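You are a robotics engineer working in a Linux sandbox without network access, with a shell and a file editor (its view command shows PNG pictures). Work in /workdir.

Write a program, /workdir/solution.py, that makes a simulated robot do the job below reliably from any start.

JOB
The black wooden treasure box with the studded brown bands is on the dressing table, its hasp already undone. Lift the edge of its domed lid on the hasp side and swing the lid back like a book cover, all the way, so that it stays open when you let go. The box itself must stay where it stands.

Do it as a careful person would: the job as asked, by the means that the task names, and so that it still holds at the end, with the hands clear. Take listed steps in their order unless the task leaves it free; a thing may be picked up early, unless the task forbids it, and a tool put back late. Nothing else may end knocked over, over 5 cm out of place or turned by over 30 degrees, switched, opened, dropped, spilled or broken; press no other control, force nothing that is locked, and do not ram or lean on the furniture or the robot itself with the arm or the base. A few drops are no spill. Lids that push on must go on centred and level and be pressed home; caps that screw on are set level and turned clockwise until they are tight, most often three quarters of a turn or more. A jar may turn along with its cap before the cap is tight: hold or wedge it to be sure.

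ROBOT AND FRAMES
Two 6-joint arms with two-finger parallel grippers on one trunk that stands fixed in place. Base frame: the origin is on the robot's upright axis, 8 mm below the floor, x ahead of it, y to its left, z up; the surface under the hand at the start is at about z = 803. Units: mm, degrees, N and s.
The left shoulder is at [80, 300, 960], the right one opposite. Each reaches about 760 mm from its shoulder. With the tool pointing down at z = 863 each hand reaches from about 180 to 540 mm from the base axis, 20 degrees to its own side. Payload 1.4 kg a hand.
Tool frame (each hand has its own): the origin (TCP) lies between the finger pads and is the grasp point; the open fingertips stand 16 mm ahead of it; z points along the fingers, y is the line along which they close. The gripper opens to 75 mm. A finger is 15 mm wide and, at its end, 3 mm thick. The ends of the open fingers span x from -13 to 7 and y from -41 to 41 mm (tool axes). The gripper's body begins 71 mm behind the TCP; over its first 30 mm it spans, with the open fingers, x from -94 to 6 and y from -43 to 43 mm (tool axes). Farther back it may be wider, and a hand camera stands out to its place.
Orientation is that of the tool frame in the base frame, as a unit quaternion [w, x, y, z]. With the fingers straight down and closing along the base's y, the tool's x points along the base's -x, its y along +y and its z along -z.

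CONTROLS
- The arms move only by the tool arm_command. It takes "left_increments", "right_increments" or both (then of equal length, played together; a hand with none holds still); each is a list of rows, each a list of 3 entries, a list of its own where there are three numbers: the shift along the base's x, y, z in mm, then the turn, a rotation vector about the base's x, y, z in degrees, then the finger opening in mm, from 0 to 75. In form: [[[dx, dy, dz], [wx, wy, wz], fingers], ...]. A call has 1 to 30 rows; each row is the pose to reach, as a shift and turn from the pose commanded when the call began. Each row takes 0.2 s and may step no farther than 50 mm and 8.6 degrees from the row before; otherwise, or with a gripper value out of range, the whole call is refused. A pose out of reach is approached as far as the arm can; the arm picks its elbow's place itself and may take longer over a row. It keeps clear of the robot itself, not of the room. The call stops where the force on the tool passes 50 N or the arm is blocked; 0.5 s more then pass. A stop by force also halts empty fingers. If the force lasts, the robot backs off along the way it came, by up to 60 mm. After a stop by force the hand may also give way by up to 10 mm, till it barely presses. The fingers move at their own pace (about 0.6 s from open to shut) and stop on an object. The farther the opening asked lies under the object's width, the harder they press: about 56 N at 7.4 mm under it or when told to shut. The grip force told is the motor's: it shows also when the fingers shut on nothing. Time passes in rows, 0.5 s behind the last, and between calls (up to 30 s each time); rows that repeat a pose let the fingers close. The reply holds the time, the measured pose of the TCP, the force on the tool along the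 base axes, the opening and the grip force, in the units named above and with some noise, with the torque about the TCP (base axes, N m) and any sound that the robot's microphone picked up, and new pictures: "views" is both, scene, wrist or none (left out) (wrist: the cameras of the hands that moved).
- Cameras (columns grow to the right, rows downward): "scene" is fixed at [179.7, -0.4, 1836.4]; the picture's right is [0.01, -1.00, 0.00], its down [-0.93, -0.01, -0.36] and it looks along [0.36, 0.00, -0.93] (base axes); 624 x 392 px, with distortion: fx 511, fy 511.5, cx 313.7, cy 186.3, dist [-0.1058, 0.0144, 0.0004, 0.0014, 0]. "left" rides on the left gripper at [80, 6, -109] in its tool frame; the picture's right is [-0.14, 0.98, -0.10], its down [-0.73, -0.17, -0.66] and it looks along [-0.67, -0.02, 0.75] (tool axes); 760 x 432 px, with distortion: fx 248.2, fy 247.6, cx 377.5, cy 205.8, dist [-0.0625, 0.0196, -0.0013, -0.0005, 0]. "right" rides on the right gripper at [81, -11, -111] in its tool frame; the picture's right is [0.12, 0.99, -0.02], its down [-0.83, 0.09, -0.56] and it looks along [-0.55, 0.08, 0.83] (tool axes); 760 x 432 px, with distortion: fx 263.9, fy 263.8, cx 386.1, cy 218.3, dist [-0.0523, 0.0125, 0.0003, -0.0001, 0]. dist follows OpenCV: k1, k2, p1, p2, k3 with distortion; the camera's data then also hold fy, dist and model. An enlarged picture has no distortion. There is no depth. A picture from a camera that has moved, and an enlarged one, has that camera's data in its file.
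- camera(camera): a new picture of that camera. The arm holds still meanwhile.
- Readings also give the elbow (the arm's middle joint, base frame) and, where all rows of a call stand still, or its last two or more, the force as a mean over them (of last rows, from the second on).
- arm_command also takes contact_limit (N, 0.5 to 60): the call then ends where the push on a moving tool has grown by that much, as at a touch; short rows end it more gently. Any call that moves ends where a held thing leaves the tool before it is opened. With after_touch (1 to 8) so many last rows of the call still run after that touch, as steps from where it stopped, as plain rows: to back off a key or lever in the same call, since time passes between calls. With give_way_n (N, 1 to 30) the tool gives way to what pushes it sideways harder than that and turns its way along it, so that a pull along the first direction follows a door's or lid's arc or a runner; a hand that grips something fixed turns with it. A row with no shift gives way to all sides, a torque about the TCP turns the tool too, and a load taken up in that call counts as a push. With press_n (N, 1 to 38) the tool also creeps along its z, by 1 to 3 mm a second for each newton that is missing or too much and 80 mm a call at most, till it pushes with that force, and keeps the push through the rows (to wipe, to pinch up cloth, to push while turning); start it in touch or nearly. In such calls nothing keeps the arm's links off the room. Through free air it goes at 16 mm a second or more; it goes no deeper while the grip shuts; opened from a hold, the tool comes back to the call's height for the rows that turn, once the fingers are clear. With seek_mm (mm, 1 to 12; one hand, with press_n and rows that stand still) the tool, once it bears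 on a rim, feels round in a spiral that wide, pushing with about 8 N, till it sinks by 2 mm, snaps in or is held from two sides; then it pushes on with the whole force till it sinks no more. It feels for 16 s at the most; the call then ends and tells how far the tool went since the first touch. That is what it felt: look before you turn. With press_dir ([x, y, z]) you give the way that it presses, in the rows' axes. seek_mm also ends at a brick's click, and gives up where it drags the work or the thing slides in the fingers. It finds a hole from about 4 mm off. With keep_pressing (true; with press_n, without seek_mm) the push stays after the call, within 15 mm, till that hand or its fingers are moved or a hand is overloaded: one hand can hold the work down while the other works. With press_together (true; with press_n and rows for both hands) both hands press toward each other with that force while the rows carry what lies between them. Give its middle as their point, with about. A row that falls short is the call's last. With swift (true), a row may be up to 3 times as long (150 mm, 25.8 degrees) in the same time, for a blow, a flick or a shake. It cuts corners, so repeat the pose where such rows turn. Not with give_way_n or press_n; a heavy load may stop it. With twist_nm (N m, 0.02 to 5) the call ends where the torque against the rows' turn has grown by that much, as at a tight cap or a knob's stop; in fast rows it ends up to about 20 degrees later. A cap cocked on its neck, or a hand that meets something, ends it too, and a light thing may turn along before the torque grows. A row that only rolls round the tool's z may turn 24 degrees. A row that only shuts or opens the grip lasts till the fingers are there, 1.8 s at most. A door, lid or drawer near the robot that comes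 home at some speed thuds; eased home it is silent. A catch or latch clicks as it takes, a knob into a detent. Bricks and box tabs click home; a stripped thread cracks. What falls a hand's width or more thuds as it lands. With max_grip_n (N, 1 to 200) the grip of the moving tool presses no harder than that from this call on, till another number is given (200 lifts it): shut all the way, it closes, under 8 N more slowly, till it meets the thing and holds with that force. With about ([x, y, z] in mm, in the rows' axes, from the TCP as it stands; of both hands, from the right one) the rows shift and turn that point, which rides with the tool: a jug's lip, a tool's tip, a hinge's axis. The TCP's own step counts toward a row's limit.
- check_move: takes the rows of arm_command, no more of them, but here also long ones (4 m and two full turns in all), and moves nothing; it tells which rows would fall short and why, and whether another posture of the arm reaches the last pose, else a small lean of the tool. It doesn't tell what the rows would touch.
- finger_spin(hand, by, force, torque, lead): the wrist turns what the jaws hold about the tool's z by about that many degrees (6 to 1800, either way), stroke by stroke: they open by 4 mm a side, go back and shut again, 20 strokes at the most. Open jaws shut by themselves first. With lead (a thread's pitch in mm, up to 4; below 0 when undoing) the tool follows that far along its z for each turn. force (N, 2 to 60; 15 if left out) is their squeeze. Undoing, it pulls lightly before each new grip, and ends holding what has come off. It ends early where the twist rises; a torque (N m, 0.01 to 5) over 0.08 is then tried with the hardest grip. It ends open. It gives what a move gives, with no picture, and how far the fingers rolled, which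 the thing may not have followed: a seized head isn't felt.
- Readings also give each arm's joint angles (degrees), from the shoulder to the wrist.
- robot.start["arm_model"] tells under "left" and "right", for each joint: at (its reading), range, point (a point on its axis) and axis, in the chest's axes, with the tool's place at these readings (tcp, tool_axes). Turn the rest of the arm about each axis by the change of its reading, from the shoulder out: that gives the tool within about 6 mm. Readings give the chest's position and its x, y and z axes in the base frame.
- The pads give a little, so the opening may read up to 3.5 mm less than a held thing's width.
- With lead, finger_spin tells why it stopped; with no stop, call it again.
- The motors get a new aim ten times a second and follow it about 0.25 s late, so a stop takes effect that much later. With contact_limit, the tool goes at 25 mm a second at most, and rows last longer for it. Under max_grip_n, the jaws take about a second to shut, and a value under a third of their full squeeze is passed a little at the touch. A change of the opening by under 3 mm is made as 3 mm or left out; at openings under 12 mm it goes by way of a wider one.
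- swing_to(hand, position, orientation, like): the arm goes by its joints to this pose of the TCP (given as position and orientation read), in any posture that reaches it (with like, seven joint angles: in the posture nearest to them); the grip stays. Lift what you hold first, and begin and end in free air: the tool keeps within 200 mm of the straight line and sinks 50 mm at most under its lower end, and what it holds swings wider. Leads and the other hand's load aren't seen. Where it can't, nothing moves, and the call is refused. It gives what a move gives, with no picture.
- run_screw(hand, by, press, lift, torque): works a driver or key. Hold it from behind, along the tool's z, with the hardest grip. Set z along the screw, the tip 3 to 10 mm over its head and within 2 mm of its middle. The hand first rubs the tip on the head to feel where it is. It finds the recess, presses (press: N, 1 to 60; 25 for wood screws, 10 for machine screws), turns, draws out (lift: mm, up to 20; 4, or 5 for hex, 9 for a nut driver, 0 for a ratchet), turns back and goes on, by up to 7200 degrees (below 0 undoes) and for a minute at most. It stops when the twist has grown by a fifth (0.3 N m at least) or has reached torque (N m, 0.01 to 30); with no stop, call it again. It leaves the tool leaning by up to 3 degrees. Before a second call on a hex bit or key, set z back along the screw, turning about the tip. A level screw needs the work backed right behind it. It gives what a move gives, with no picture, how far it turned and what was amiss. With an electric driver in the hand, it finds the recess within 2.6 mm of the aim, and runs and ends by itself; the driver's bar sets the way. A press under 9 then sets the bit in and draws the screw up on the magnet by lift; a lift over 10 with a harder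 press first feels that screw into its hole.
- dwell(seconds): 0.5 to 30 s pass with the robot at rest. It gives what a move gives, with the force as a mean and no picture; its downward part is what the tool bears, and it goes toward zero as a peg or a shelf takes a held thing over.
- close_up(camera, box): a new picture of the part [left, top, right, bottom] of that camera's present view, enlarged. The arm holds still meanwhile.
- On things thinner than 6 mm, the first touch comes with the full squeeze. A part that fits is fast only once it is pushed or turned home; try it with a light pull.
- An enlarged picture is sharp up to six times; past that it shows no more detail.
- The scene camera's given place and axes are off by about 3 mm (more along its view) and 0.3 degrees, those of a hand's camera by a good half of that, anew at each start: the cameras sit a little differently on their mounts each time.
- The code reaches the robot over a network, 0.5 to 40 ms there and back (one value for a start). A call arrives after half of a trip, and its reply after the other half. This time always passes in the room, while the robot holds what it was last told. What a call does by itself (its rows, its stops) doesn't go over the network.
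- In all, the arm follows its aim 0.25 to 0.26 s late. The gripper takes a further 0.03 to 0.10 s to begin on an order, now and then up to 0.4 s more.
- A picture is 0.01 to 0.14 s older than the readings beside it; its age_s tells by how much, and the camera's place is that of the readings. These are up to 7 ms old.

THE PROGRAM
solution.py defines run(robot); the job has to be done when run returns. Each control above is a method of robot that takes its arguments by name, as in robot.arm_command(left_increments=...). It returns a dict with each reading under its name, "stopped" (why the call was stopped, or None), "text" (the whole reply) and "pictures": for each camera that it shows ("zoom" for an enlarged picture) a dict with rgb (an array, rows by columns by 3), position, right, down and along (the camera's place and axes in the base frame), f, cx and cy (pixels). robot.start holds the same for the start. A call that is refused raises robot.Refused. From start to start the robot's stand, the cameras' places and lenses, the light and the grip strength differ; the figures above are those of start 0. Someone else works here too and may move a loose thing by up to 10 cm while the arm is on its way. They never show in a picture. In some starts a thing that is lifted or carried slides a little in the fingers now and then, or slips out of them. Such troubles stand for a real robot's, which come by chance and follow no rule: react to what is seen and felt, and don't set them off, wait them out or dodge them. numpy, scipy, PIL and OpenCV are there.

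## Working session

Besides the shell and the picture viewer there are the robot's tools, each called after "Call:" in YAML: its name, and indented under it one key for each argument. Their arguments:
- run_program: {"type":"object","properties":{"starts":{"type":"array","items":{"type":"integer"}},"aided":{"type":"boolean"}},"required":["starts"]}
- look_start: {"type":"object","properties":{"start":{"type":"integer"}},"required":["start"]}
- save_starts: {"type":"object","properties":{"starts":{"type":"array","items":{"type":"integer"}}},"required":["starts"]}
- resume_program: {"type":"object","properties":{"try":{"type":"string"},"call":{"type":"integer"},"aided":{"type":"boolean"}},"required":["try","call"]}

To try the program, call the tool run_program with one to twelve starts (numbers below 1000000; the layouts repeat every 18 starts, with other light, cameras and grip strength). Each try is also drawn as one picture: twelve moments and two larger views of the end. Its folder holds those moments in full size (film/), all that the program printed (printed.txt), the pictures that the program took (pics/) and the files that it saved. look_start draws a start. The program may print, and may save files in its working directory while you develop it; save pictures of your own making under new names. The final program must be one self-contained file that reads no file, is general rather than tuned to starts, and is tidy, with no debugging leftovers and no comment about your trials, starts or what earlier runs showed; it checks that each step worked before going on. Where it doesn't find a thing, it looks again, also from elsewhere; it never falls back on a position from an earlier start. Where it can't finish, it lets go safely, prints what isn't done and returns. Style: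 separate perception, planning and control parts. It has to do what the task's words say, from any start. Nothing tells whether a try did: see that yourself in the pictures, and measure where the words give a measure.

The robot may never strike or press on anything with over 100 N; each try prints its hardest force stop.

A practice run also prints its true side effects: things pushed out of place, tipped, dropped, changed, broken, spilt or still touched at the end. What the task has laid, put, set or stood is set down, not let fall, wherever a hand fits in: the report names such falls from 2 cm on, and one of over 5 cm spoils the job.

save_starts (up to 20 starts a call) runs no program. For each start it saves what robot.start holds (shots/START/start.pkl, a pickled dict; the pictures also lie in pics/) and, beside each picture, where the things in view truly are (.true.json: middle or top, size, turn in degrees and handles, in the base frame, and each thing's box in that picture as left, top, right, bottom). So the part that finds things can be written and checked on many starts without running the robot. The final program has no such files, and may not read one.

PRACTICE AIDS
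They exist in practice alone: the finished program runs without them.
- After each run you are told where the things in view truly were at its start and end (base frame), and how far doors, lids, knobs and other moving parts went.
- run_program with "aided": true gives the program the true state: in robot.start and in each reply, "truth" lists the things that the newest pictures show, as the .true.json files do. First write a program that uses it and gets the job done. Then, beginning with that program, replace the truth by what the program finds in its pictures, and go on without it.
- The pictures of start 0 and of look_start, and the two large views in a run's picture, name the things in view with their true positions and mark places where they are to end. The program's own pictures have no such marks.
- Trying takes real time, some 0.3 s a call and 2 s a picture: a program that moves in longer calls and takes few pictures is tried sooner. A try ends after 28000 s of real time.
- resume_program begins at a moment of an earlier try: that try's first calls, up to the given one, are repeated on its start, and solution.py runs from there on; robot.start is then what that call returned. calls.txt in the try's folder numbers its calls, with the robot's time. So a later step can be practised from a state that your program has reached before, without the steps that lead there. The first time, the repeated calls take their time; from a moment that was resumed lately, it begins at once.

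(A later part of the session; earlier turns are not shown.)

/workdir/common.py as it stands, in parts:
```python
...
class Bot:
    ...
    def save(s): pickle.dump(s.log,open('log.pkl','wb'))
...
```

```bash
cd /workdir && cat part_perception.py
```

```text
"""Open the lid of the treasure box on the dressing table.

The box is found by fitting a model of its shape to the scene camera's and the
working hand's pictures. The shut fingers, laid flat like a spatula, go under
the lid's front edge where the hasp stands out, and carry it round the hinge.
Lengths are in mm and angles in degrees, in the base frame unless told otherwise.
"""
from dataclasses import dataclass

import cv2
import numpy as np
from scipy.optimize import least_squares
from scipy.spatial.transform import Rotation

UP = np.array([0.0, 0.0, 1.0])
OUTWARD = {"left": 1.0, "right": -1.0}
FINGERTIP = np.array([-2.0, 0.0, 15.0])  # end of the shut fingers, tool frame


def turn(rotation_vector):
    """Rotation matrix (or a stack of them) for a rotation vector."""
    return Rotation.from_rotvec(rotation_vector, degrees=True).as_matrix()


def turn_between(first, second):
    """Rotation vector that takes one orientation to another."""
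    return Rotation.from_matrix(second @ first.T).as_rotvec(degrees=True)


@dataclass
class Pose:
    """A tool frame: the TCP, and the tool's axes as columns."""
    position: np.ndarray
    axes: np.ndarray

    def place(self, points):
        return self.position + np.asarray(points, float) @ self.axes.T

    @property
    def tip(self):
        return self.place(FINGERTIP)


# ----------------------------------------------------------------------------
# The box's shape
# ----------------------------------------------------------------------------
# Box frame: origin in the middle of the front seam between body and lid,
# x toward the hinge, y along it, z up. The figures hold for scale 1.

HALF_WIDTH, DEPTH, BODY_HEIGHT = 99.5, 113.0, 86.3
LID_SKIRT, LID_HEIGHT = 29.3, 46.3
BAND_INNER, BAND_OUTER = 61.8, 97.0
BAND_FOOT, BAND_UNDER_SEAM, BAND_OVER_SEAM = -82.5, -7.6, 5.2
HINGE = np.array([115.0, 0.0, 0.0])
HASP_ROOT = np.array([-3.0, 0.0, 9.0])  # both on the raised hasp's underside
HASP_END = np.array([-43.0, 0.0, 16.0])
LID_OPEN = 100.0


@dataclass
class Box:
    origin: np.ndarray
    yaw: float
    scale: float

    @classmethod
    def from_vector(cls, values):
        return cls(np.array(values[:3]), values[3], values[4])

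    @property
    def vector(self):
        return np.r_[self.origin, self.yaw, self.scale]

    @property
    def axes(self):
        return turn(self.yaw * UP)

    def place(self, points):
        return self.origin + self.scale * np.asarray(points, float) @ self.axes.T

    def local(self, points):
        return (points - self.origin) @ self.axes / self.scale


def swung(points, angle):
    """Where points of the lid are in the box frame when it stands at this angle."""
    return HINGE + (np.asarray(points, float) - HINGE) @ turn([0.0, angle, 0.0]).T


def lid_profile():
    """The lid's section (x, z) from its front edge over the dome to the hinge."""
    across = np.linspace(-1.0, 1.0, 11)
    dome = np.c_[DEPTH * (1 + across) / 2, LID_HEIGHT - (LID_HEIGHT - LID_SKIRT) * across ** 2]
    return np.vstack([[0.0, 0.0], dome, [DEPTH, 0.0]])


def extrude(profile, ys=(-HALF_WIDTH, HALF_WIDTH)):
    return np.array([[x, y, z] for y in ys for x, z in profile], float)


BODY_CORNERS = extrude([(0, 0), (DEPTH, 0), (DEPTH, -BODY_HEIGHT), (0, -BODY_HEIGHT)])
LID_CORNERS = extrude(lid_profile())


def band_borders():
    """Borders of the brown bands: (start, end, way into the band, face normal, on the lid)."""
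    front = np.array([-1.0, 0.0, 0.0])
    profile = np.vstack([[0.0, BAND_OVER_SEAM], lid_profile()[1:-1]])
    for side in (-1.0, 1.0):
        inner, outer, sideways = side * BAND_INNER, side * BAND_OUTER, np.array([0.0, side, 0.0])
        yield [0, inner, BAND_FOOT], [0, inner, BAND_UNDER_SEAM], sideways, front, False
        yield [0, inner, BAND_UNDER_SEAM], [0, outer, BAND_UNDER_SEAM], -UP, front, False
        yield [0, inner, BAND_OVER_SEAM], [0, outer, BAND_OVER_SEAM], UP, front, True
        line = extrude(profile, [inner])
        for start, end in zip(line, line[1:]):
            yield start, end, sideways, unit(np.cross(end - start, [0.0, 1.0, 0.0])), True


def unit(vectors):
    return vectors / np.maximum(np.linalg.norm(vectors, axis=-1, keepdims=True), 1e-9)


class Edges:
    """Points on the edges that the box shows to an eye, in the box frame.

    Each has a way across its edge: out of the dark outline, or into a brown band.
    """
    SPACING = 6.0

    def __init__(self, eye, lid):
        self.lid = lid
        solids = [BODY_CORNERS, swung(LID_CORNERS, lid)]
        outlines = [self._outline(corners, eye) for corners in solids]
        cones = [np.array([across for _, _, across in outline]) for outline in outlines]
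        rows = []
        for on_lid, outline in enumerate(outlines):
            for start, end, across in outline:
                points = self._spread(start, end)
                covered = ((points + 3 * across - eye) @ cones[1 - on_lid].T < 0).all(axis=1)
                rows += [(point, across, False, on_lid) for point in points[~covered]]
        for start, end, inward, normal, on_lid in band_borders():
            swing = lid if on_lid else 0.0
            start, end = swung([start, end], swing)
            inward, normal = np.array([inward, normal]) @ turn([0.0, swing, 0.0]).T
            across = unit(np.cross(start - eye, end - eye))
            across *= np.sign(across @ inward)
            rows += [(point, across, True, on_lid) for point in self._spread(start, end)
                     if unit(eye - point) @ normal > 0.25]
        self.points, self.across = (np.array([row[i] for row in rows]) for i in (0, 1))
        self.is_band, self.on_lid = (np.array([row[i] for row in rows], bool) for i in (2, 3))

    @staticmethod
    def _outline(corners, eye):
        """The outline of a convex solid: (start, end, outward normal of the sight plane)."""
        sight = unit(corners.mean(axis=0) - eye)
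        first = unit(np.cross(sight, [0.3, 0.9, 0.3]))
        rays = corners - eye
        flat = rays @ np.c_[first, np.cross(sight, first)] / np.maximum(rays @ sight, 1.0)[:, None]
        ring = corners[cv2.convexHull(np.float32(flat), returnPoints=False).ravel()]
        following = np.roll(ring, -1, axis=0)
        normals = unit(np.cross(ring - eye, following - eye))
        return list(zip(ring, following, -normals * np.sign(normals @ sight)[:, None]))

    @classmethod
    def _spread(cls, start, end):
        count = int(round(np.linalg.norm(end - start) / cls.SPACING))
        return start + np.outer((np.arange(count) + 0.5) / max(count, 1), end - start)

    def at(self, lid):
        """The same points with the lid at a slightly different angle."""
        return np.where(self.on_lid[:, None], swung(self.points, lid - self.lid), self.points)


# ----------------------------------------------------------------------------
# Perception
# ----------------------------------------------------------------------------

SCENE_DOUBT = np.array([4.0, 4.0, 5.0, 0.4, 0.4, 0.4])  # spread of a camera's shift and turn
HAND_DOUBT = np.array([7.0, 7.0, 7.0, 3.5, 3.5, 3.5])
DRIFT_DOUBT = np.array([3.0, 3.0, 3.0, 1.0, 1.0, 1.0])  # of its change over a short move
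OUTLINE_CONTRAST, BAND_CONTRAST = 0.5, 0.1  # steps in `light` and `warmth` that count in full
ENOUGH_SUPPORT, ENOUGH_LID_SUPPORT = 0.6, 0.45


class View:
    """One picture, with what is estimated for it alone.

    `error` is the shift and turn (about `pivot`) from the camera's told place to
    its true one, and `lid` is the lid's angle when the picture was taken.
    """

    def __init__(self, picture, tool=None):
        self.position = np.array(picture["position"], float)
        self.axes = np.array([picture["right"], picture["down"], picture["along"]], float).T
        self.focal = np.array([picture["f"], picture.get("fy", picture["f"])], float)
        self.centre = np.array([picture["cx"], picture["cy"]], float)
        self.distortion = np.array(picture.get("dist", np.zeros(5)), float)
        self.pivot = self.position if tool is None else tool.tip
        self.doubt = SCENE_DOUBT if tool is None else HAND_DOUBT
        self.expected_error = np.zeros(6)
        self.error = np.zeros(6)
        self.lid, self.lid_doubt = 0.0, 0.0

        rgb = np.asarray(picture["rgb"], np.float32)
        self.light = np.log(cv2.GaussianBlur(rgb.mean(axis=2), (0, 0), 0.8) + 10)
        red, _, blue = cv2.split(cv2.GaussianBlur(rgb, (0, 0), 1.3))
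        self.warmth = (red - blue) / (red + blue + 10)
        self.clear = np.ones(self.light.shape, np.float32)
        if tool is not None:
            self._hide_gripper(tool)

    def _hide_gripper(self, tool):
        """Leave out the pixels behind the camera's own shut gripper."""
        fingers = [[x, side * y, z] for side in (-1, 1)
                   for x, y, z in ((9, 4, 19), (-13, 4, 19), (2, 27, -45), (-90, 30, -70))]
        body = [[x, y, z] for x in (-4, -94) for y in (-54, 54) for z in (-54, -100)]
        for part in (fingers, body):
            pixels = self.pixels((tool.place(part) - self.position) @ self.axes)
            cv2.fillConvexPoly(self.clear, cv2.convexHull(np.int32(pixels)), 0.0)

    def pixels(self, points):
        """Pixels of points that are given in the camera's own frame."""
        depth = np.maximum(points[..., 2], 1.0)
        x, y = (np.clip(points[..., i] / depth, -2.5, 2.5) for i in (0, 1))
        k1, k2, p1, p2, k3 = self.distortion
        r2 = np.minimum(x * x + y * y, 4.0)
        gain = 1 + r2 * (k1 + r2 * (k2 + r2 * k3))
        bent = np.stack([x * gain + 2 * p1 * x * y + p2 * (r2 + 2 * x * x),
                         y * gain + p1 * (r2 + 2 * y * y) + 2 * p2 * x * y], axis=-1)
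        return bent * self.focal + self.centre

    def mapping(self, box, error=None):
        """(matrix, offset) with which box points @ matrix + offset are in the camera's frame."""
        error = self.error if error is None else error
        tilt = turn(error[3:])
        eye = self.pivot + error[:3] + tilt @ (self.position - self.pivot)
        axes = tilt @ self.axes
        return box.scale * box.axes.T @ axes, (box.origin - eye) @ axes

    def edges(self, box, lid=None):
        matrix, offset = self.mapping(box)
        return Edges(-offset @ np.linalg.inv(matrix), self.lid if lid is None else lid)

    def sample(self, edges, points):
        """The cue of each edge at camera-frame points (..., edge, 3); NaN where hidden."""
        pixels = np.float32(self.pixels(points)).reshape(-1, len(edges.points), 2)
        light, warmth, clear = (cv2.remap(image, pixels, None, cv2.INTER_LINEAR)
                                for image in (self.light, self.warmth, self.clear))
        cue = np.where(edges.is_band, warmth / BAND_CONTRAST, light / OUTLINE_CONTRAST)
        return np.where(clear > 0.99, cue, np.nan).reshape(points.shape[:-1])


def likeness(view, edges, matrices, offsets, gap):
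    """How well each of many placings (see View.mapping) shows the outline and the bands."""
    def cue(shift):
        points = edges.points + shift * edges.across
        return view.sample(edges, points @ matrices + offsets[:, None])

    step = np.clip(cue(gap) - cue(-gap), -1.0, 1.0)
    return np.nan_to_num(step, nan=0.3).mean(axis=1)


def match_edges(view, box, reach):
    """Seek each edge point's counterpart in the picture, up to `reach` across the edge.

    Returns the edges, how far across each counterpart lies, and its strength (NaN if hidden).
    """
    edges = view.edges(box)
    matrix, offset = view.mapping(box)
    pixel_size = (edges.points @ matrix + offset)[:, 2] / view.focal[0]
    gap = np.maximum(1.8 * pixel_size, max(1.2, reach / 5))
    shifts = np.linspace(-reach, reach, 41)[:, None]

    def cue(side):
        points = edges.points + (shifts + side * gap)[..., None] * edges.across
        return view.sample(edges, points @ matrix + offset)

    step = cue(1) - cue(-1)
    merit = np.sqrt(np.maximum(np.nan_to_num(step), 0.0)) * (1 - 0.4 * (shifts / reach) ** 2)
    best = merit.argmax(axis=0)
    strength = np.clip(step[best, np.arange(len(best))], 0.0, 1.0)
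    strength[(best == 0) | (best == len(shifts) - 1)] = 0.0
    strength[np.isnan(step).any(axis=0)] = np.nan
    return edges, shifts[best, 0], strength


def support(view, box, lid_only=False):
    """The share of the box's edge points in view that the picture bears out."""
    edges, across, strength = match_edges(view, box, 4.0)
    seen = ~np.isnan(strength) & (edges.on_lid | (not lid_only))
    found = (strength[seen] > 0.35) & (np.abs(across[seen]) < 1.7)
    return found.sum() / max(seen.sum(), 30)


def refine(box, views, expected, doubt, reaches=(8.0, 5.0, 3.0, 3.0)):
    """Fit the box, and each view's error and lid angle, to the edges in the pictures.

    `expected` and `doubt` tell what is known of the box beforehand; no doubt holds it fixed.
    """
    mean = np.concatenate([expected.vector] + [np.r_[v.expected_error, v.lid] for v in views])
    spread = np.concatenate([doubt] + [np.r_[v.doubt, v.lid_doubt] for v in views])
    state = np.concatenate([box.vector] + [np.r_[v.error, v.lid] for v in views])
    free = spread > 0

    def unpack(deviations):
        values = mean.copy()
        values[free] += deviations * spread[free]
        return Box.from_vector(values), values[5:].reshape(-1, 7)

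    def sight_planes(view, reach):
        """For each matched edge point, the normal of the plane of sight that it must lie in."""
        edges, across, strength = match_edges(view, box, reach)
        matrix, offset = view.mapping(box)
        rays = unit((edges.points + across[:, None] * edges.across) @ matrix + offset)
        normals = edges.across @ matrix
        normals = unit(normals - rays * (normals * rays).sum(axis=1, keepdims=True))
        return edges, normals, np.where(strength > 0.25, strength, 0.0)

    def residuals(deviations, planes, tolerance):
        trial, rest = unpack(deviations)
        parts = [deviations]
        for view, own, (edges, normals, weight) in zip(views, rest, planes):
            matrix, offset = view.mapping(trial, own[:6])
            miss = ((edges.at(own[6]) @ matrix + offset) * normals).sum(axis=1) / trial.scale
            parts.append(weight * miss / np.hypot(1.0, miss / tolerance))
        return np.concatenate(parts)

    solution = (state - mean)[free] / spread[free]
    for reach in reaches:
        matched = [sight_planes(view, reach) for view in views]
        solution = least_squares(residuals, solution, args=(matched, 0.6 * reach), max_nfev=8).x
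        box, others = unpack(solution)
        for view, values in zip(views, others):
            view.error, view.lid = values[:6], values[6]
    return box


ANYWHERE = np.array([300.0, 300.0, 70.0, 30.0, 0.08])  # doubts in the order of Box.vector
NEARBY = np.array([8.0, 8.0, 8.0, 3.0, 0.0])
FIXED = np.zeros(5)
USUAL_BOX = Box(np.array([500.0, 0.0, 845.0]), 0.0, 1.0)


def distinct_best(scores, places, apart, count):
    """Indices of the best scores whose places lie apart from each other."""
    scores, chosen = scores.copy(), []
    while len(chosen) < count and np.isfinite(scores).any():
        chosen.append(int(scores.argmax()))
        scores[np.linalg.norm(places - places[chosen[-1]], axis=1) < apart] = -np.inf
    return chosen


def search_table(view):
    """Seek the box all over the work area in a scene picture; its height stays rough."""
    places = np.array([[x, y, USUAL_BOX.origin[2]]
                       for x in range(300, 740, 10) for y in range(-380, 390, 10)], float)
    shapes = [(yaw, scale) for yaw in range(-32, 33, 8) for scale in (0.8, 0.9, 1.0, 1.1, 1.2)]
    edges = view.edges(USUAL_BOX)
    offsets = (places - view.position) @ view.axes
    scores = np.array([likeness(view, edges, view.mapping(Box(places[0], *shape))[0], offsets, 9.0)
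                       for shape in shapes])
    fits = []
    for i in distinct_best(scores.max(axis=0), places, 15.0, 5):
        view.error = np.zeros(6)
        box = Box(places[i], *shapes[scores[:, i].argmax()])
        box = refine(box, [view], USUAL_BOX, ANYWHERE, (14.0, 9.0, 6.0, 4.0))
        fits.append((support(view, box), box, view.error))
    _, box, view.error = max(fits, key=lambda fit: fit[0])
    return box


def along_sight(box, eye, rise):
    """The box that looks the same from this eye but stands higher by `rise`."""
    ratio = 1 + rise / (box.origin[2] - eye[2])
    return Box(eye + ratio * (box.origin - eye), box.yaw, ratio * box.scale)


def align_hand_view(view, box, eye=None, height_doubt=0.0):
    """Find the box in a hand's picture by a shrinking random search over the camera's error.

    With `height_doubt` the box may also slide along its line of sight from `eye`.
    Sets the view's error and returns the box.
    """
    random = np.random.default_rng(0)
    eye = view.position + 1000 * UP if eye is None else eye
    spread = np.r_[view.doubt, height_doubt]

    def placing(deviations):
        values = deviations * spread
        return along_sight(box, eye, values[6]), view.expected_error + values[:6]

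    best = np.zeros((1, 7))
    for count, width, gap in ((5000, 1.2, 12.0), (1500, 0.45, 8.0), (1500, 0.25, 5.0), (1000, 0.12, 3.5)):
        found, view.error = placing(best[0])
        trials = best[random.integers(len(best), size=count)] + width * random.normal(size=(count, 7))
        trials = np.vstack([best, trials])
        matrices, offsets = map(np.array, zip(*(view.mapping(*placing(t)) for t in trials)))
        scores = likeness(view, view.edges(found), matrices, offsets, gap)
        best = trials[np.argsort(0.003 * (trials ** 2).sum(axis=1) - scores)[:25]]
    found, view.error = placing(best[0])
    return found


def measure_lid(view, box, guesses, box_doubt=FIXED):
    """Fit the lid from each guessed angle. Returns the best angle, or None if none is borne out."""
    fits = []
    for guess in guesses:
        view.error, view.lid, view.lid_doubt = view.expected_error, guess, 6.0
        fitted = refine(box, [view], box, box_doubt, (20.0, 14.0, 9.0, 5.0, 3.0, 3.0))
        fits.append((support(view, fitted, lid_only=True), view.error, view.lid))
    share, view.error, view.lid = max(fits, key=lambda fit: fit[0])
    return view.lid if share >= ENOUGH_LID_SUPPORT else None


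def frame_round(view, box):
    """The part of a picture that holds the box with its lid shut or open."""
    matrix, offset = view.mapping(box)
    corners = np.vstack([BODY_CORNERS, LID_CORNERS, swung(LID_CORNERS, LID_OPEN)])
    pixels = view.pixels(corners @ matrix + offset)
    size = view.light.shape[::-1]
    low, high = np.clip(pixels.min(axis=0) - 15, 0, size), np.clip(pixels.max(axis=0) + 15, 0, size)
    return [int(value) for value in (*low, *high)]
```

```bash
cd /workdir && cat part_rest.py part_dev.py && ls runs | tail -30 && ls runs/009_start114 runs/009_start114/*
```

```text
# ----------------------------------------------------------------------------
# Planning
# ----------------------------------------------------------------------------

PITCHES = (14.0, 20.0, 26.0, 32.0)  # of the fingers below level; the flattest pushes the box least
TOE_IN = 6.0
BEARING = (HASP_ROOT + HASP_END) / 2  # where the fingertip carries the lid
UNDER = BEARING - 28 * UP
AHEAD = UNDER - [40.0, 0.0, 0.0]
SWING_STEP = 4.0
LID_AJAR, LID_BALANCE, LID_LEANING = 20.0, 76.0, 84.0  # past its balance the lid can't fall shut
FOLLOW_THROUGH = 2.0


def tool_axes(pitch, yaw=0.0, roll=0.0):
    """The fingers point `pitch` below level toward `yaw`; with no roll they close sideways."""
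    down = np.diag([-1.0, 1.0, -1.0])
    return turn(yaw * UP) @ turn([0.0, pitch - 90.0, 0.0]) @ down @ turn([0.0, 0.0, roll])


def rest_pose(side, spread=320.0):
    """High and to the side, out of the scene camera's view of the table."""
    return Pose(np.array([300.0, OUTWARD[side] * spread, 1000.0]), tool_axes(80.0))


def swing_angles(start, end):
    """Lid angles in small steps from `start` (left out) to `end`."""
    count = max(1, int(np.ceil(abs(end - start) / SWING_STEP)))
    return np.linspace(start, end, count + 1)[1:]


@dataclass
class Plan:
    """One hand's poses for a box, as its readings should tell them.

    `tip_error` is how far the fingertip truly lies from where it is read.
    """
    box: Box
    side: str
    pitch: float
    tip_error: np.ndarray

    def tip_at(self, point):
        """The flat fingers, camera to the outside, with their tip at a point of the box frame."""
        outward = OUTWARD[self.side]
        axes = tool_axes(self.pitch, self.box.yaw - outward * TOE_IN, outward * 90.0)
        return Pose(self.box.place(point) - self.tip_error - axes @ FINGERTIP, axes)

    def far_look(self):
        """Higher than the box, where the hand's camera sees all of it beside the fingers."""
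        place = self.box.place([-85.0, OUTWARD[self.side] * 165.0, 85.0])
        return Pose(place, tool_axes(65.0, self.box.yaw))

    def near_look(self):
        return self.tip_at([HASP_END[0] - 37.0, OUTWARD[self.side] * 15.0, 15.0])

    def carry(self, lid):
        return self.tip_at(swung(BEARING, lid))

    def leave(self, lid):
        """Upward first, so that the fingers can't drag the lid's edge, then toward the robot."""
        tip = swung(BEARING, lid)
        return [self.tip_at(tip + [-15.0, 0.0, 22.0]), self.tip_at([-60.0, 0.0, tip[2] + 22.0])]

    def route(self):
        """What has to be in reach, with room below for aiming against the joints' friction."""
        approach = [self.far_look(), self.near_look(), self.tip_at(AHEAD - 20 * UP), self.tip_at(UNDER)]
        swing = [self.carry(lid) for lid in np.linspace(0.0, LID_OPEN, 5)]
        return approach + swing + self.leave(LID_OPEN)


# ----------------------------------------------------------------------------
# Control
# ----------------------------------------------------------------------------

ATTEMPTS = 4
LID_TOLERANCE = 4.0


class Trouble(Exception):
    """A step did not work."""


class Arm:
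    """Moves one hand, fingers shut, by steps from where its readings say that it is."""
    ROW_LENGTH, ROW_TURN, MOST_ROWS = 25.0, 6.0, 30

    def __init__(self, robot, side):
        self.robot, self.side = robot, side
        self._read(robot.start)

    def _read(self, reply):
        w, x, y, z = reply[f"{self.side}_orientation"]
        self.pose = Pose(np.array(reply[f"{self.side}_position"], float),
                         Rotation.from_quat([x, y, z, w]).as_matrix())

    def _way_to(self, target):
        return target.position - self.pose.position, turn_between(self.pose.axes, target.axes)

    def _increments(self, ways):
        return {f"{self.side}_increments": [[shift.tolist(), spin.tolist(), 0] for shift, spin in ways]}

    def reaches(self, poses):
        reply = self.robot.check_move(**self._increments(map(self._way_to, poses)))
        return "fall short" not in reply["text"]

    def move(self, target, row_length=ROW_LENGTH):
        shift, spin = self._way_to(target)
        rows = max(np.linalg.norm(shift) / row_length, np.linalg.norm(spin) / self.ROW_TURN, 1.0)
        calls = int(np.ceil(rows / self.MOST_ROWS))
        shares = np.linspace(0.0, 1.0 / calls, int(np.ceil(rows / calls)) + 1)[1:]
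        for _ in range(calls):
            reply = self.robot.arm_command(**self._increments((s * shift, s * spin) for s in shares))
            self._read(reply)
            if reply["stopped"]:
                raise Trouble(f"the {self.side} arm was stopped: {reply['stopped']}")

    def settle(self, target, tolerance=2.5, row_length=ROW_LENGTH):
        """Move, then aim again by what the soft joints have left over."""
        for _ in range(5):
            self.move(target, row_length)
            miss = np.linalg.norm(target.tip - self.pose.tip)
            if miss <= tolerance:
                return
        if miss > tolerance + 5.0:
            raise Trouble(f"the {self.side} hand stays {miss:.0f} mm from its aim")

    def wait(self, seconds):
        self._read(self.robot.dwell(seconds=seconds))

    def look(self):
        self.wait(0.5)
        return View(self.robot.camera(camera=self.side)["pictures"][self.side], self.pose)


class Job:
    """The steps of opening the lid; each checks its result and raises Trouble if it failed."""

    def __init__(self, robot):
        self.robot = robot
        self.arms = {side: Arm(robot, side) for side in OUTWARD}
        self.plan = None
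        self.views = []
        self.hand_error = np.zeros(6)
        self.way_out = []  # poses by which the working hand gets clear from where it is now

    @property
    def arm(self):
        return self.arms[self.plan.side]

    def attempt(self, other_hand):
        box, overview = self.find_box()
        self.views, self.hand_error = [overview], np.zeros(6)
        sides = sorted(OUTWARD, key=lambda side: OUTWARD[side] * box.origin[1], reverse=not other_hand)
        self.choose_plan(box, sides)
        self.measure_from(self.plan.far_look(), height_doubt=30.0)
        self.choose_plan(self.plan.box, [self.plan.side])
        self.way_out = [self.plan.far_look()]
        self.measure_from(self.plan.near_look())
        self.reach_under()
        self.lift_edge()
        seen_open = self.swing_back()
        self.withdraw()
        self.confirm_open(seen_open)

    def scene_view(self):
        return View(self.robot.camera(camera="scene")["pictures"]["scene"])

    def scene_close_up(self, view, box):
        return View(self.robot.close_up(camera="scene", box=frame_round(view, box))["pictures"]["zoom"])

    def sightings(self):
        """The likeliest box in one view after another: the scene camera's, then the hands'."""
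        for spread in (320.0, 400.0):
            for side, arm in self.arms.items():
                arm.move(rest_pose(side, spread))
            whole = self.scene_view()
            box = search_table(whole)
            if support(whole, box) >= ENOUGH_SUPPORT / 2:
                view = self.scene_close_up(whole, box)
                view.error = whole.error
                yield refine(box, [view], USUAL_BOX, ANYWHERE), view
        for side, arm in self.arms.items():
            arm.move(rest_pose(side, 220.0))
            view = arm.look()
            arm.move(rest_pose(side))
            yield search_table(view), view

    def find_box(self):
        for box, view in self.sightings():
            if support(view, box) >= ENOUGH_SUPPORT:
                return box, view
        raise Trouble("no camera shows the shut box")

    def choose_plan(self, box, sides):
        for side in sides:
            for pitch in PITCHES:
                plan = Plan(box, side, pitch, self.hand_error[:3])
                if self.arms[side].reaches(plan.route()):
                    self.plan = plan
                    return
        raise Trouble("the lid's path is out of reach")

    def measure_from(self, pose, height_doubt=0.0):
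        """Look with the hand, and fit the box and the hand's error to all pictures so far."""
        self.arm.settle(pose, tolerance=8.0)
        view = self.arm.look()
        box = align_hand_view(view, self.plan.box, self.views[0].position, height_doubt)
        self.views.append(view)
        box = refine(box, self.views, USUAL_BOX, ANYWHERE)
        if support(view, box) < ENOUGH_SUPPORT or (np.abs(view.error) > 3.5 * HAND_DOUBT).any():
            raise Trouble("the hand's camera doesn't show the box where it was")
        self.plan.box = box
        self.adopt_error(view)

    def adopt_error(self, view):
        self.hand_error, self.plan.tip_error = view.error, view.error[:3]

    def watch_lid(self, guesses):
        """The lid's angle (None if unclear) as the working hand's camera shows it, and the view."""
        view = self.arm.look()
        view.expected_error, view.doubt = self.hand_error, DRIFT_DOUBT
        return measure_lid(view, self.plan.box, guesses), view

    def reach_under(self):
        """Bring the fingertip under the hasp without touching anything."""
        self.arm.settle(self.plan.tip_at(AHEAD))
        self.way_out = [self.plan.tip_at(AHEAD), self.plan.near_look(), self.plan.far_look()]
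        for _ in range(3):
            self.arm.settle(self.plan.tip_at(UNDER), tolerance=2.0, row_length=8.0)
            _, view = self.watch_lid([0.0])
            if support(view, self.plan.box) < ENOUGH_SUPPORT:
                break
            self.adopt_error(view)
            if np.linalg.norm(self.plan.tip_at(UNDER).tip - self.arm.pose.tip) < 7.0:
                return
        raise Trouble("the fingertip is not seen under the hasp")

    def carry(self, start, end):
        """Follow the lid's arc. Short of its balance, the way out sets the lid down again."""
        for lid in swing_angles(start, end):
            if lid < LID_BALANCE:
                self.way_out.insert(0, self.arm.pose)
            else:
                self.way_out = self.plan.leave(lid)
            self.arm.settle(self.plan.carry(lid), row_length=6.0)

    def lift_edge(self):
        self.carry(-3 * SWING_STEP, LID_AJAR)
        lid, _ = self.watch_lid([LID_AJAR, 0.0])
        if lid is not None and lid < LID_TOLERANCE:
            self.way_out = self.plan.leave(LID_AJAR) + [self.plan.far_look()]
            raise Trouble("the lid did not come up")

    def swing_back(self):
        """Carry the lid past its balance, and on to its stop unless it has sunk there by itself."""
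        self.carry(LID_AJAR, LID_LEANING)
        if self.lid_at_stop():
            return True
        self.carry(LID_LEANING, LID_OPEN + FOLLOW_THROUGH)
        return self.lid_at_stop()

    def lid_at_stop(self):
        self.arm.wait(1.0)
        lid, _ = self.watch_lid([LID_OPEN, LID_LEANING, 0.0])
        return lid is not None and lid > LID_OPEN - LID_TOLERANCE

    def withdraw(self):
        if self.plan is None:
            return
        while self.way_out:
            self.arm.settle(self.way_out.pop(0), tolerance=6.0, row_length=12.0)
        self.arm.move(rest_pose(self.plan.side))

    def lid_from_above(self):
        view = self.scene_close_up(self.scene_view(), self.plan.box)
        return measure_lid(view, self.plan.box, [LID_OPEN, LID_LEANING, 0.0], NEARBY)

    def push_home(self, lid):
        """Return to a lid that leans back short of its stop."""
        start = lid - 2 * SWING_STEP
        for pose in reversed(self.plan.leave(start)):
            self.arm.settle(pose, tolerance=6.0)
            self.way_out.insert(0, pose)
        self.carry(start, LID_OPEN + 2 * FOLLOW_THROUGH)
        self.withdraw()

    def confirm_open(self, seen_open):
        """With the hands clear, see that the lid has stayed at its stop."""
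        lid = self.lid_from_above()
        if lid is not None and LID_AJAR < lid < LID_OPEN - LID_TOLERANCE:
            self.push_home(lid)
            lid = self.lid_from_above()
        if lid is None and not seen_open:
            raise Trouble("the lid can't be made out")
        if lid is not None and lid < LID_OPEN - LID_TOLERANCE:
            raise Trouble(f"the lid stands at {lid:.0f} degrees")


def run(robot):
    job = Job(robot)
    for attempt in range(ATTEMPTS):
        try:
            job.attempt(other_hand=attempt == 2)
            print("The lid is open all the way and the hands are clear.")
            return
        except (Trouble, robot.Refused) as trouble:
            print(f"Attempt {attempt + 1}: {trouble}.")
        try:
            job.withdraw()
        except (Trouble, robot.Refused) as trouble:
            print(f"The hand could not get clear: {trouble}.")
            break
    print("Not done: the lid of the treasure box is not seen open all the way.")


# ---- development wrapper ----
import pickle as _pk
_run = run
_LOG = []
def _wrap():
    np.set_printoptions(suppress=True, precision=1, linewidth=200)
    g = globals()
    init = View.__init__
    def vinit(self, picture, tool=None):
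        init(self, picture, tool); self.pic = picture; self.tool = tool
    View.__init__ = vinit
    def rec(tag, v, b, **kw):
        _LOG.append(dict(tag=tag, pic=v.pic, tool=v.tool and (v.tool.position, v.tool.axes), box=b.vector, error=v.error.copy(), exp=v.expected_error.copy(),
                         doubt=v.doubt, lid=v.lid, sup=support(v, b), lsup=support(v, b, True), **kw))
    ml = measure_lid
    def measure(view, box, guesses, *a):
        r = ml(view, box, guesses, *a); rec('lid', view, refine(box, [view], box, a[0]) if a else box, guesses=guesses, box0=box.vector, res=r); return r
    g['measure_lid'] = measure
    mf = Job.measure_from
    def measure_from(self, *a, **k):
        try: mf(self, *a, **k)
        finally: rec('hand', self.views[-1], self.plan.box, pitch=self.plan.pitch, side=self.plan.side)
    Job.measure_from = measure_from
    sg = Job.sightings
    def sightings(self):
        for b, v in sg(self):
            rec('sight', v, b); yield b, v
    Job.sightings = sightings
def run(robot):
    _wrap()
    try: _run(robot)
    finally: _pk.dump(_LOG, open('dev.pkl', 'wb'))
002_start0
003_start0
004_start0
006_start0
006_start1
006_start10
006_start12
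006_start5
007_start8
008_start1
008_start2
008_start9
009_start111
009_start112
009_start114
009_start115
009_start116
009_start118
009_start119
009_start120
009_start121
009_start123
runs/009_start114/calls.txt
runs/009_start114/dev.pkl
runs/009_start114/film.png
runs/009_start114/printed.txt
runs/009_start114/solution.py

runs/009_start114:
calls.txt
dev.pkl
film
film.png
pics
printed.txt
solution.py

runs/009_start114/film:
00_0s.png
01_5s.png
02_11s.png
03_25s.png
04_30s.png
05_35s.png
06_41s.png
07_46s.png
08_52s.png
09_66s.png
10_66s.png
11_66s.png

runs/009_start114/pics:
000_left.json
000_left.png
000_right.json
000_right.png
000_scene.json
000_scene.png
003_scene.json
003_scene.png
004_zoom.json
004_zoom.png
009_right.json
009_right.png
014_right.json
014_right.png
020_right.json
020_right.png
036_right.json
036_right.png
061_right.json
061_right.png
068_scene.json
068_scene.png
069_zoom.json
069_zoom.png
```

View /workdir/runs/009_start114/film.png

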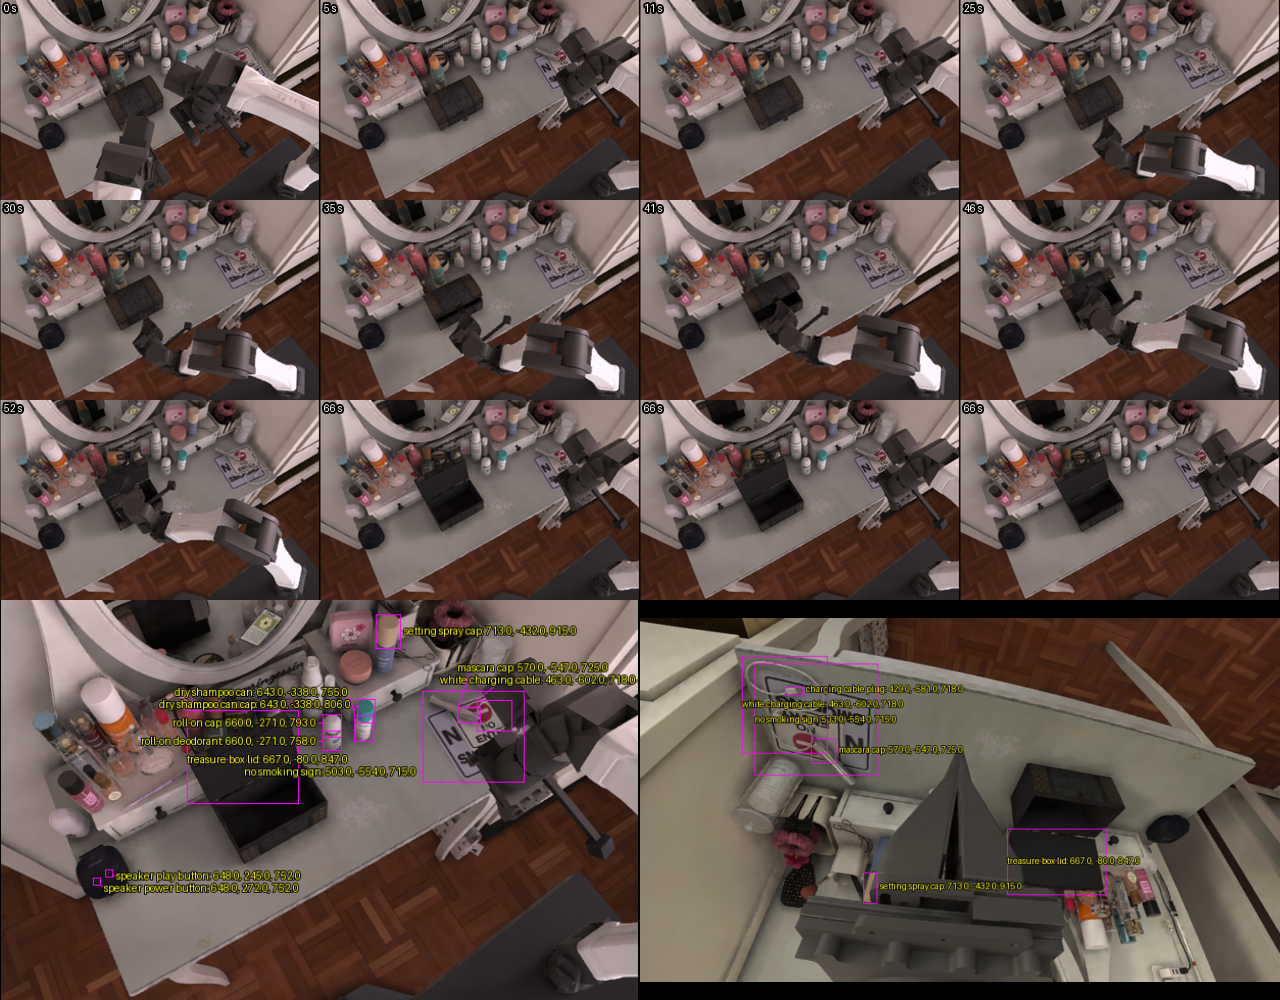

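View /workdir/runs/009_start112/film.png

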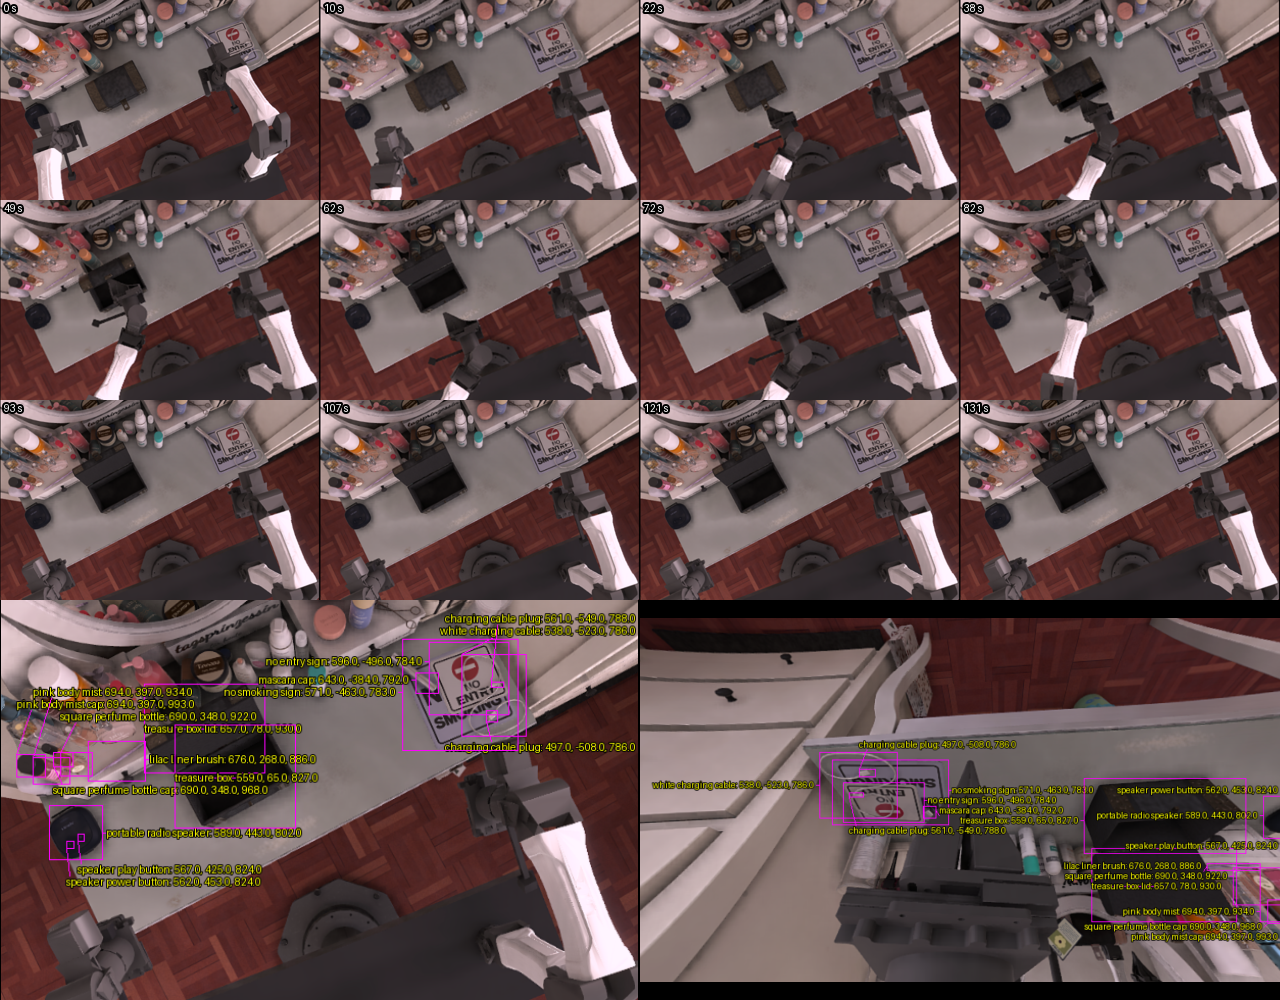

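```bash
cd /workdir && python3 -c "
from PIL import Image
import glob
fs=sorted(glob.glob('runs/009_start114/film/*.png'))
im=[Image.open(f) for f in fs]
print(im[0].size)
W,H=im[0].size
sel=[2,6,7,8,9]
out=Image.new('RGB',(1500,1000))
for k,i in enumerate(sel):
    c=im[i].crop((int(W*0.15),int(H*0.1),int(W*0.62),int(H*0.75))).resize((500,432),Image.LANCZOS)
    out.paste(c,((k%3)*500,(k//3)*440))
out.save('pics/a.png')
out=Image.new('RGB',(1500,1000))
for k,f in enumerate(['runs/009_start114/pics/004_zoom.png','runs/009_start114/pics/069_zoom.png','runs/009_start114/pics/009_right.png','runs/009_start114/pics/061_right.png']):
    c=Image.open(f); c.thumbnail((750,500)); out.paste(c,((k%2)*750,(k//2)*500))
out.save('pics/b.png')
"; cat runs/009_start114/calls.txt | cut -c1-220 | tail -45
```

```text
(640, 400)
15 24.6 s arm_command
16 25.6 s dwell
17 25.6 s camera
18 26.6 s arm_command
19 27.5 s arm_command
20 28.4 s arm_command
21 29.3 s arm_command
22 30.0 s arm_command
23 30.9 s arm_command
24 31.8 s arm_command
25 32.7 s arm_command
26 33.6 s arm_command
27 34.3 s arm_command
28 35.2 s arm_command
29 36.0 s arm_command
30 37.0 s dwell
31 37.0 s camera
32 38.0 s arm_command
33 38.9 s arm_command
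34 39.8 s arm_command
35 40.7 s arm_command
36 41.6 s arm_command
37 42.5 s arm_command
38 43.5 s arm_command
39 44.4 s arm_command
40 45.3 s arm_command
41 46.2 s arm_command
42 46.9 s arm_command
43 47.6 s arm_command
44 48.3 s arm_command
45 49.2 s arm_command
46 50.1 s arm_command
47 51.0 s arm_command
48 51.9 s arm_command
49 52.8 s arm_command
50 53.7 s arm_command
51 55.2 s dwell
52 56.2 s dwell
53 56.2 s camera
54 57.6 s arm_command
55 58.3 s arm_command
56 61.6 s arm_command
57 65.9 s arm_command
58 65.9 s camera
59 65.9 s close_up
```

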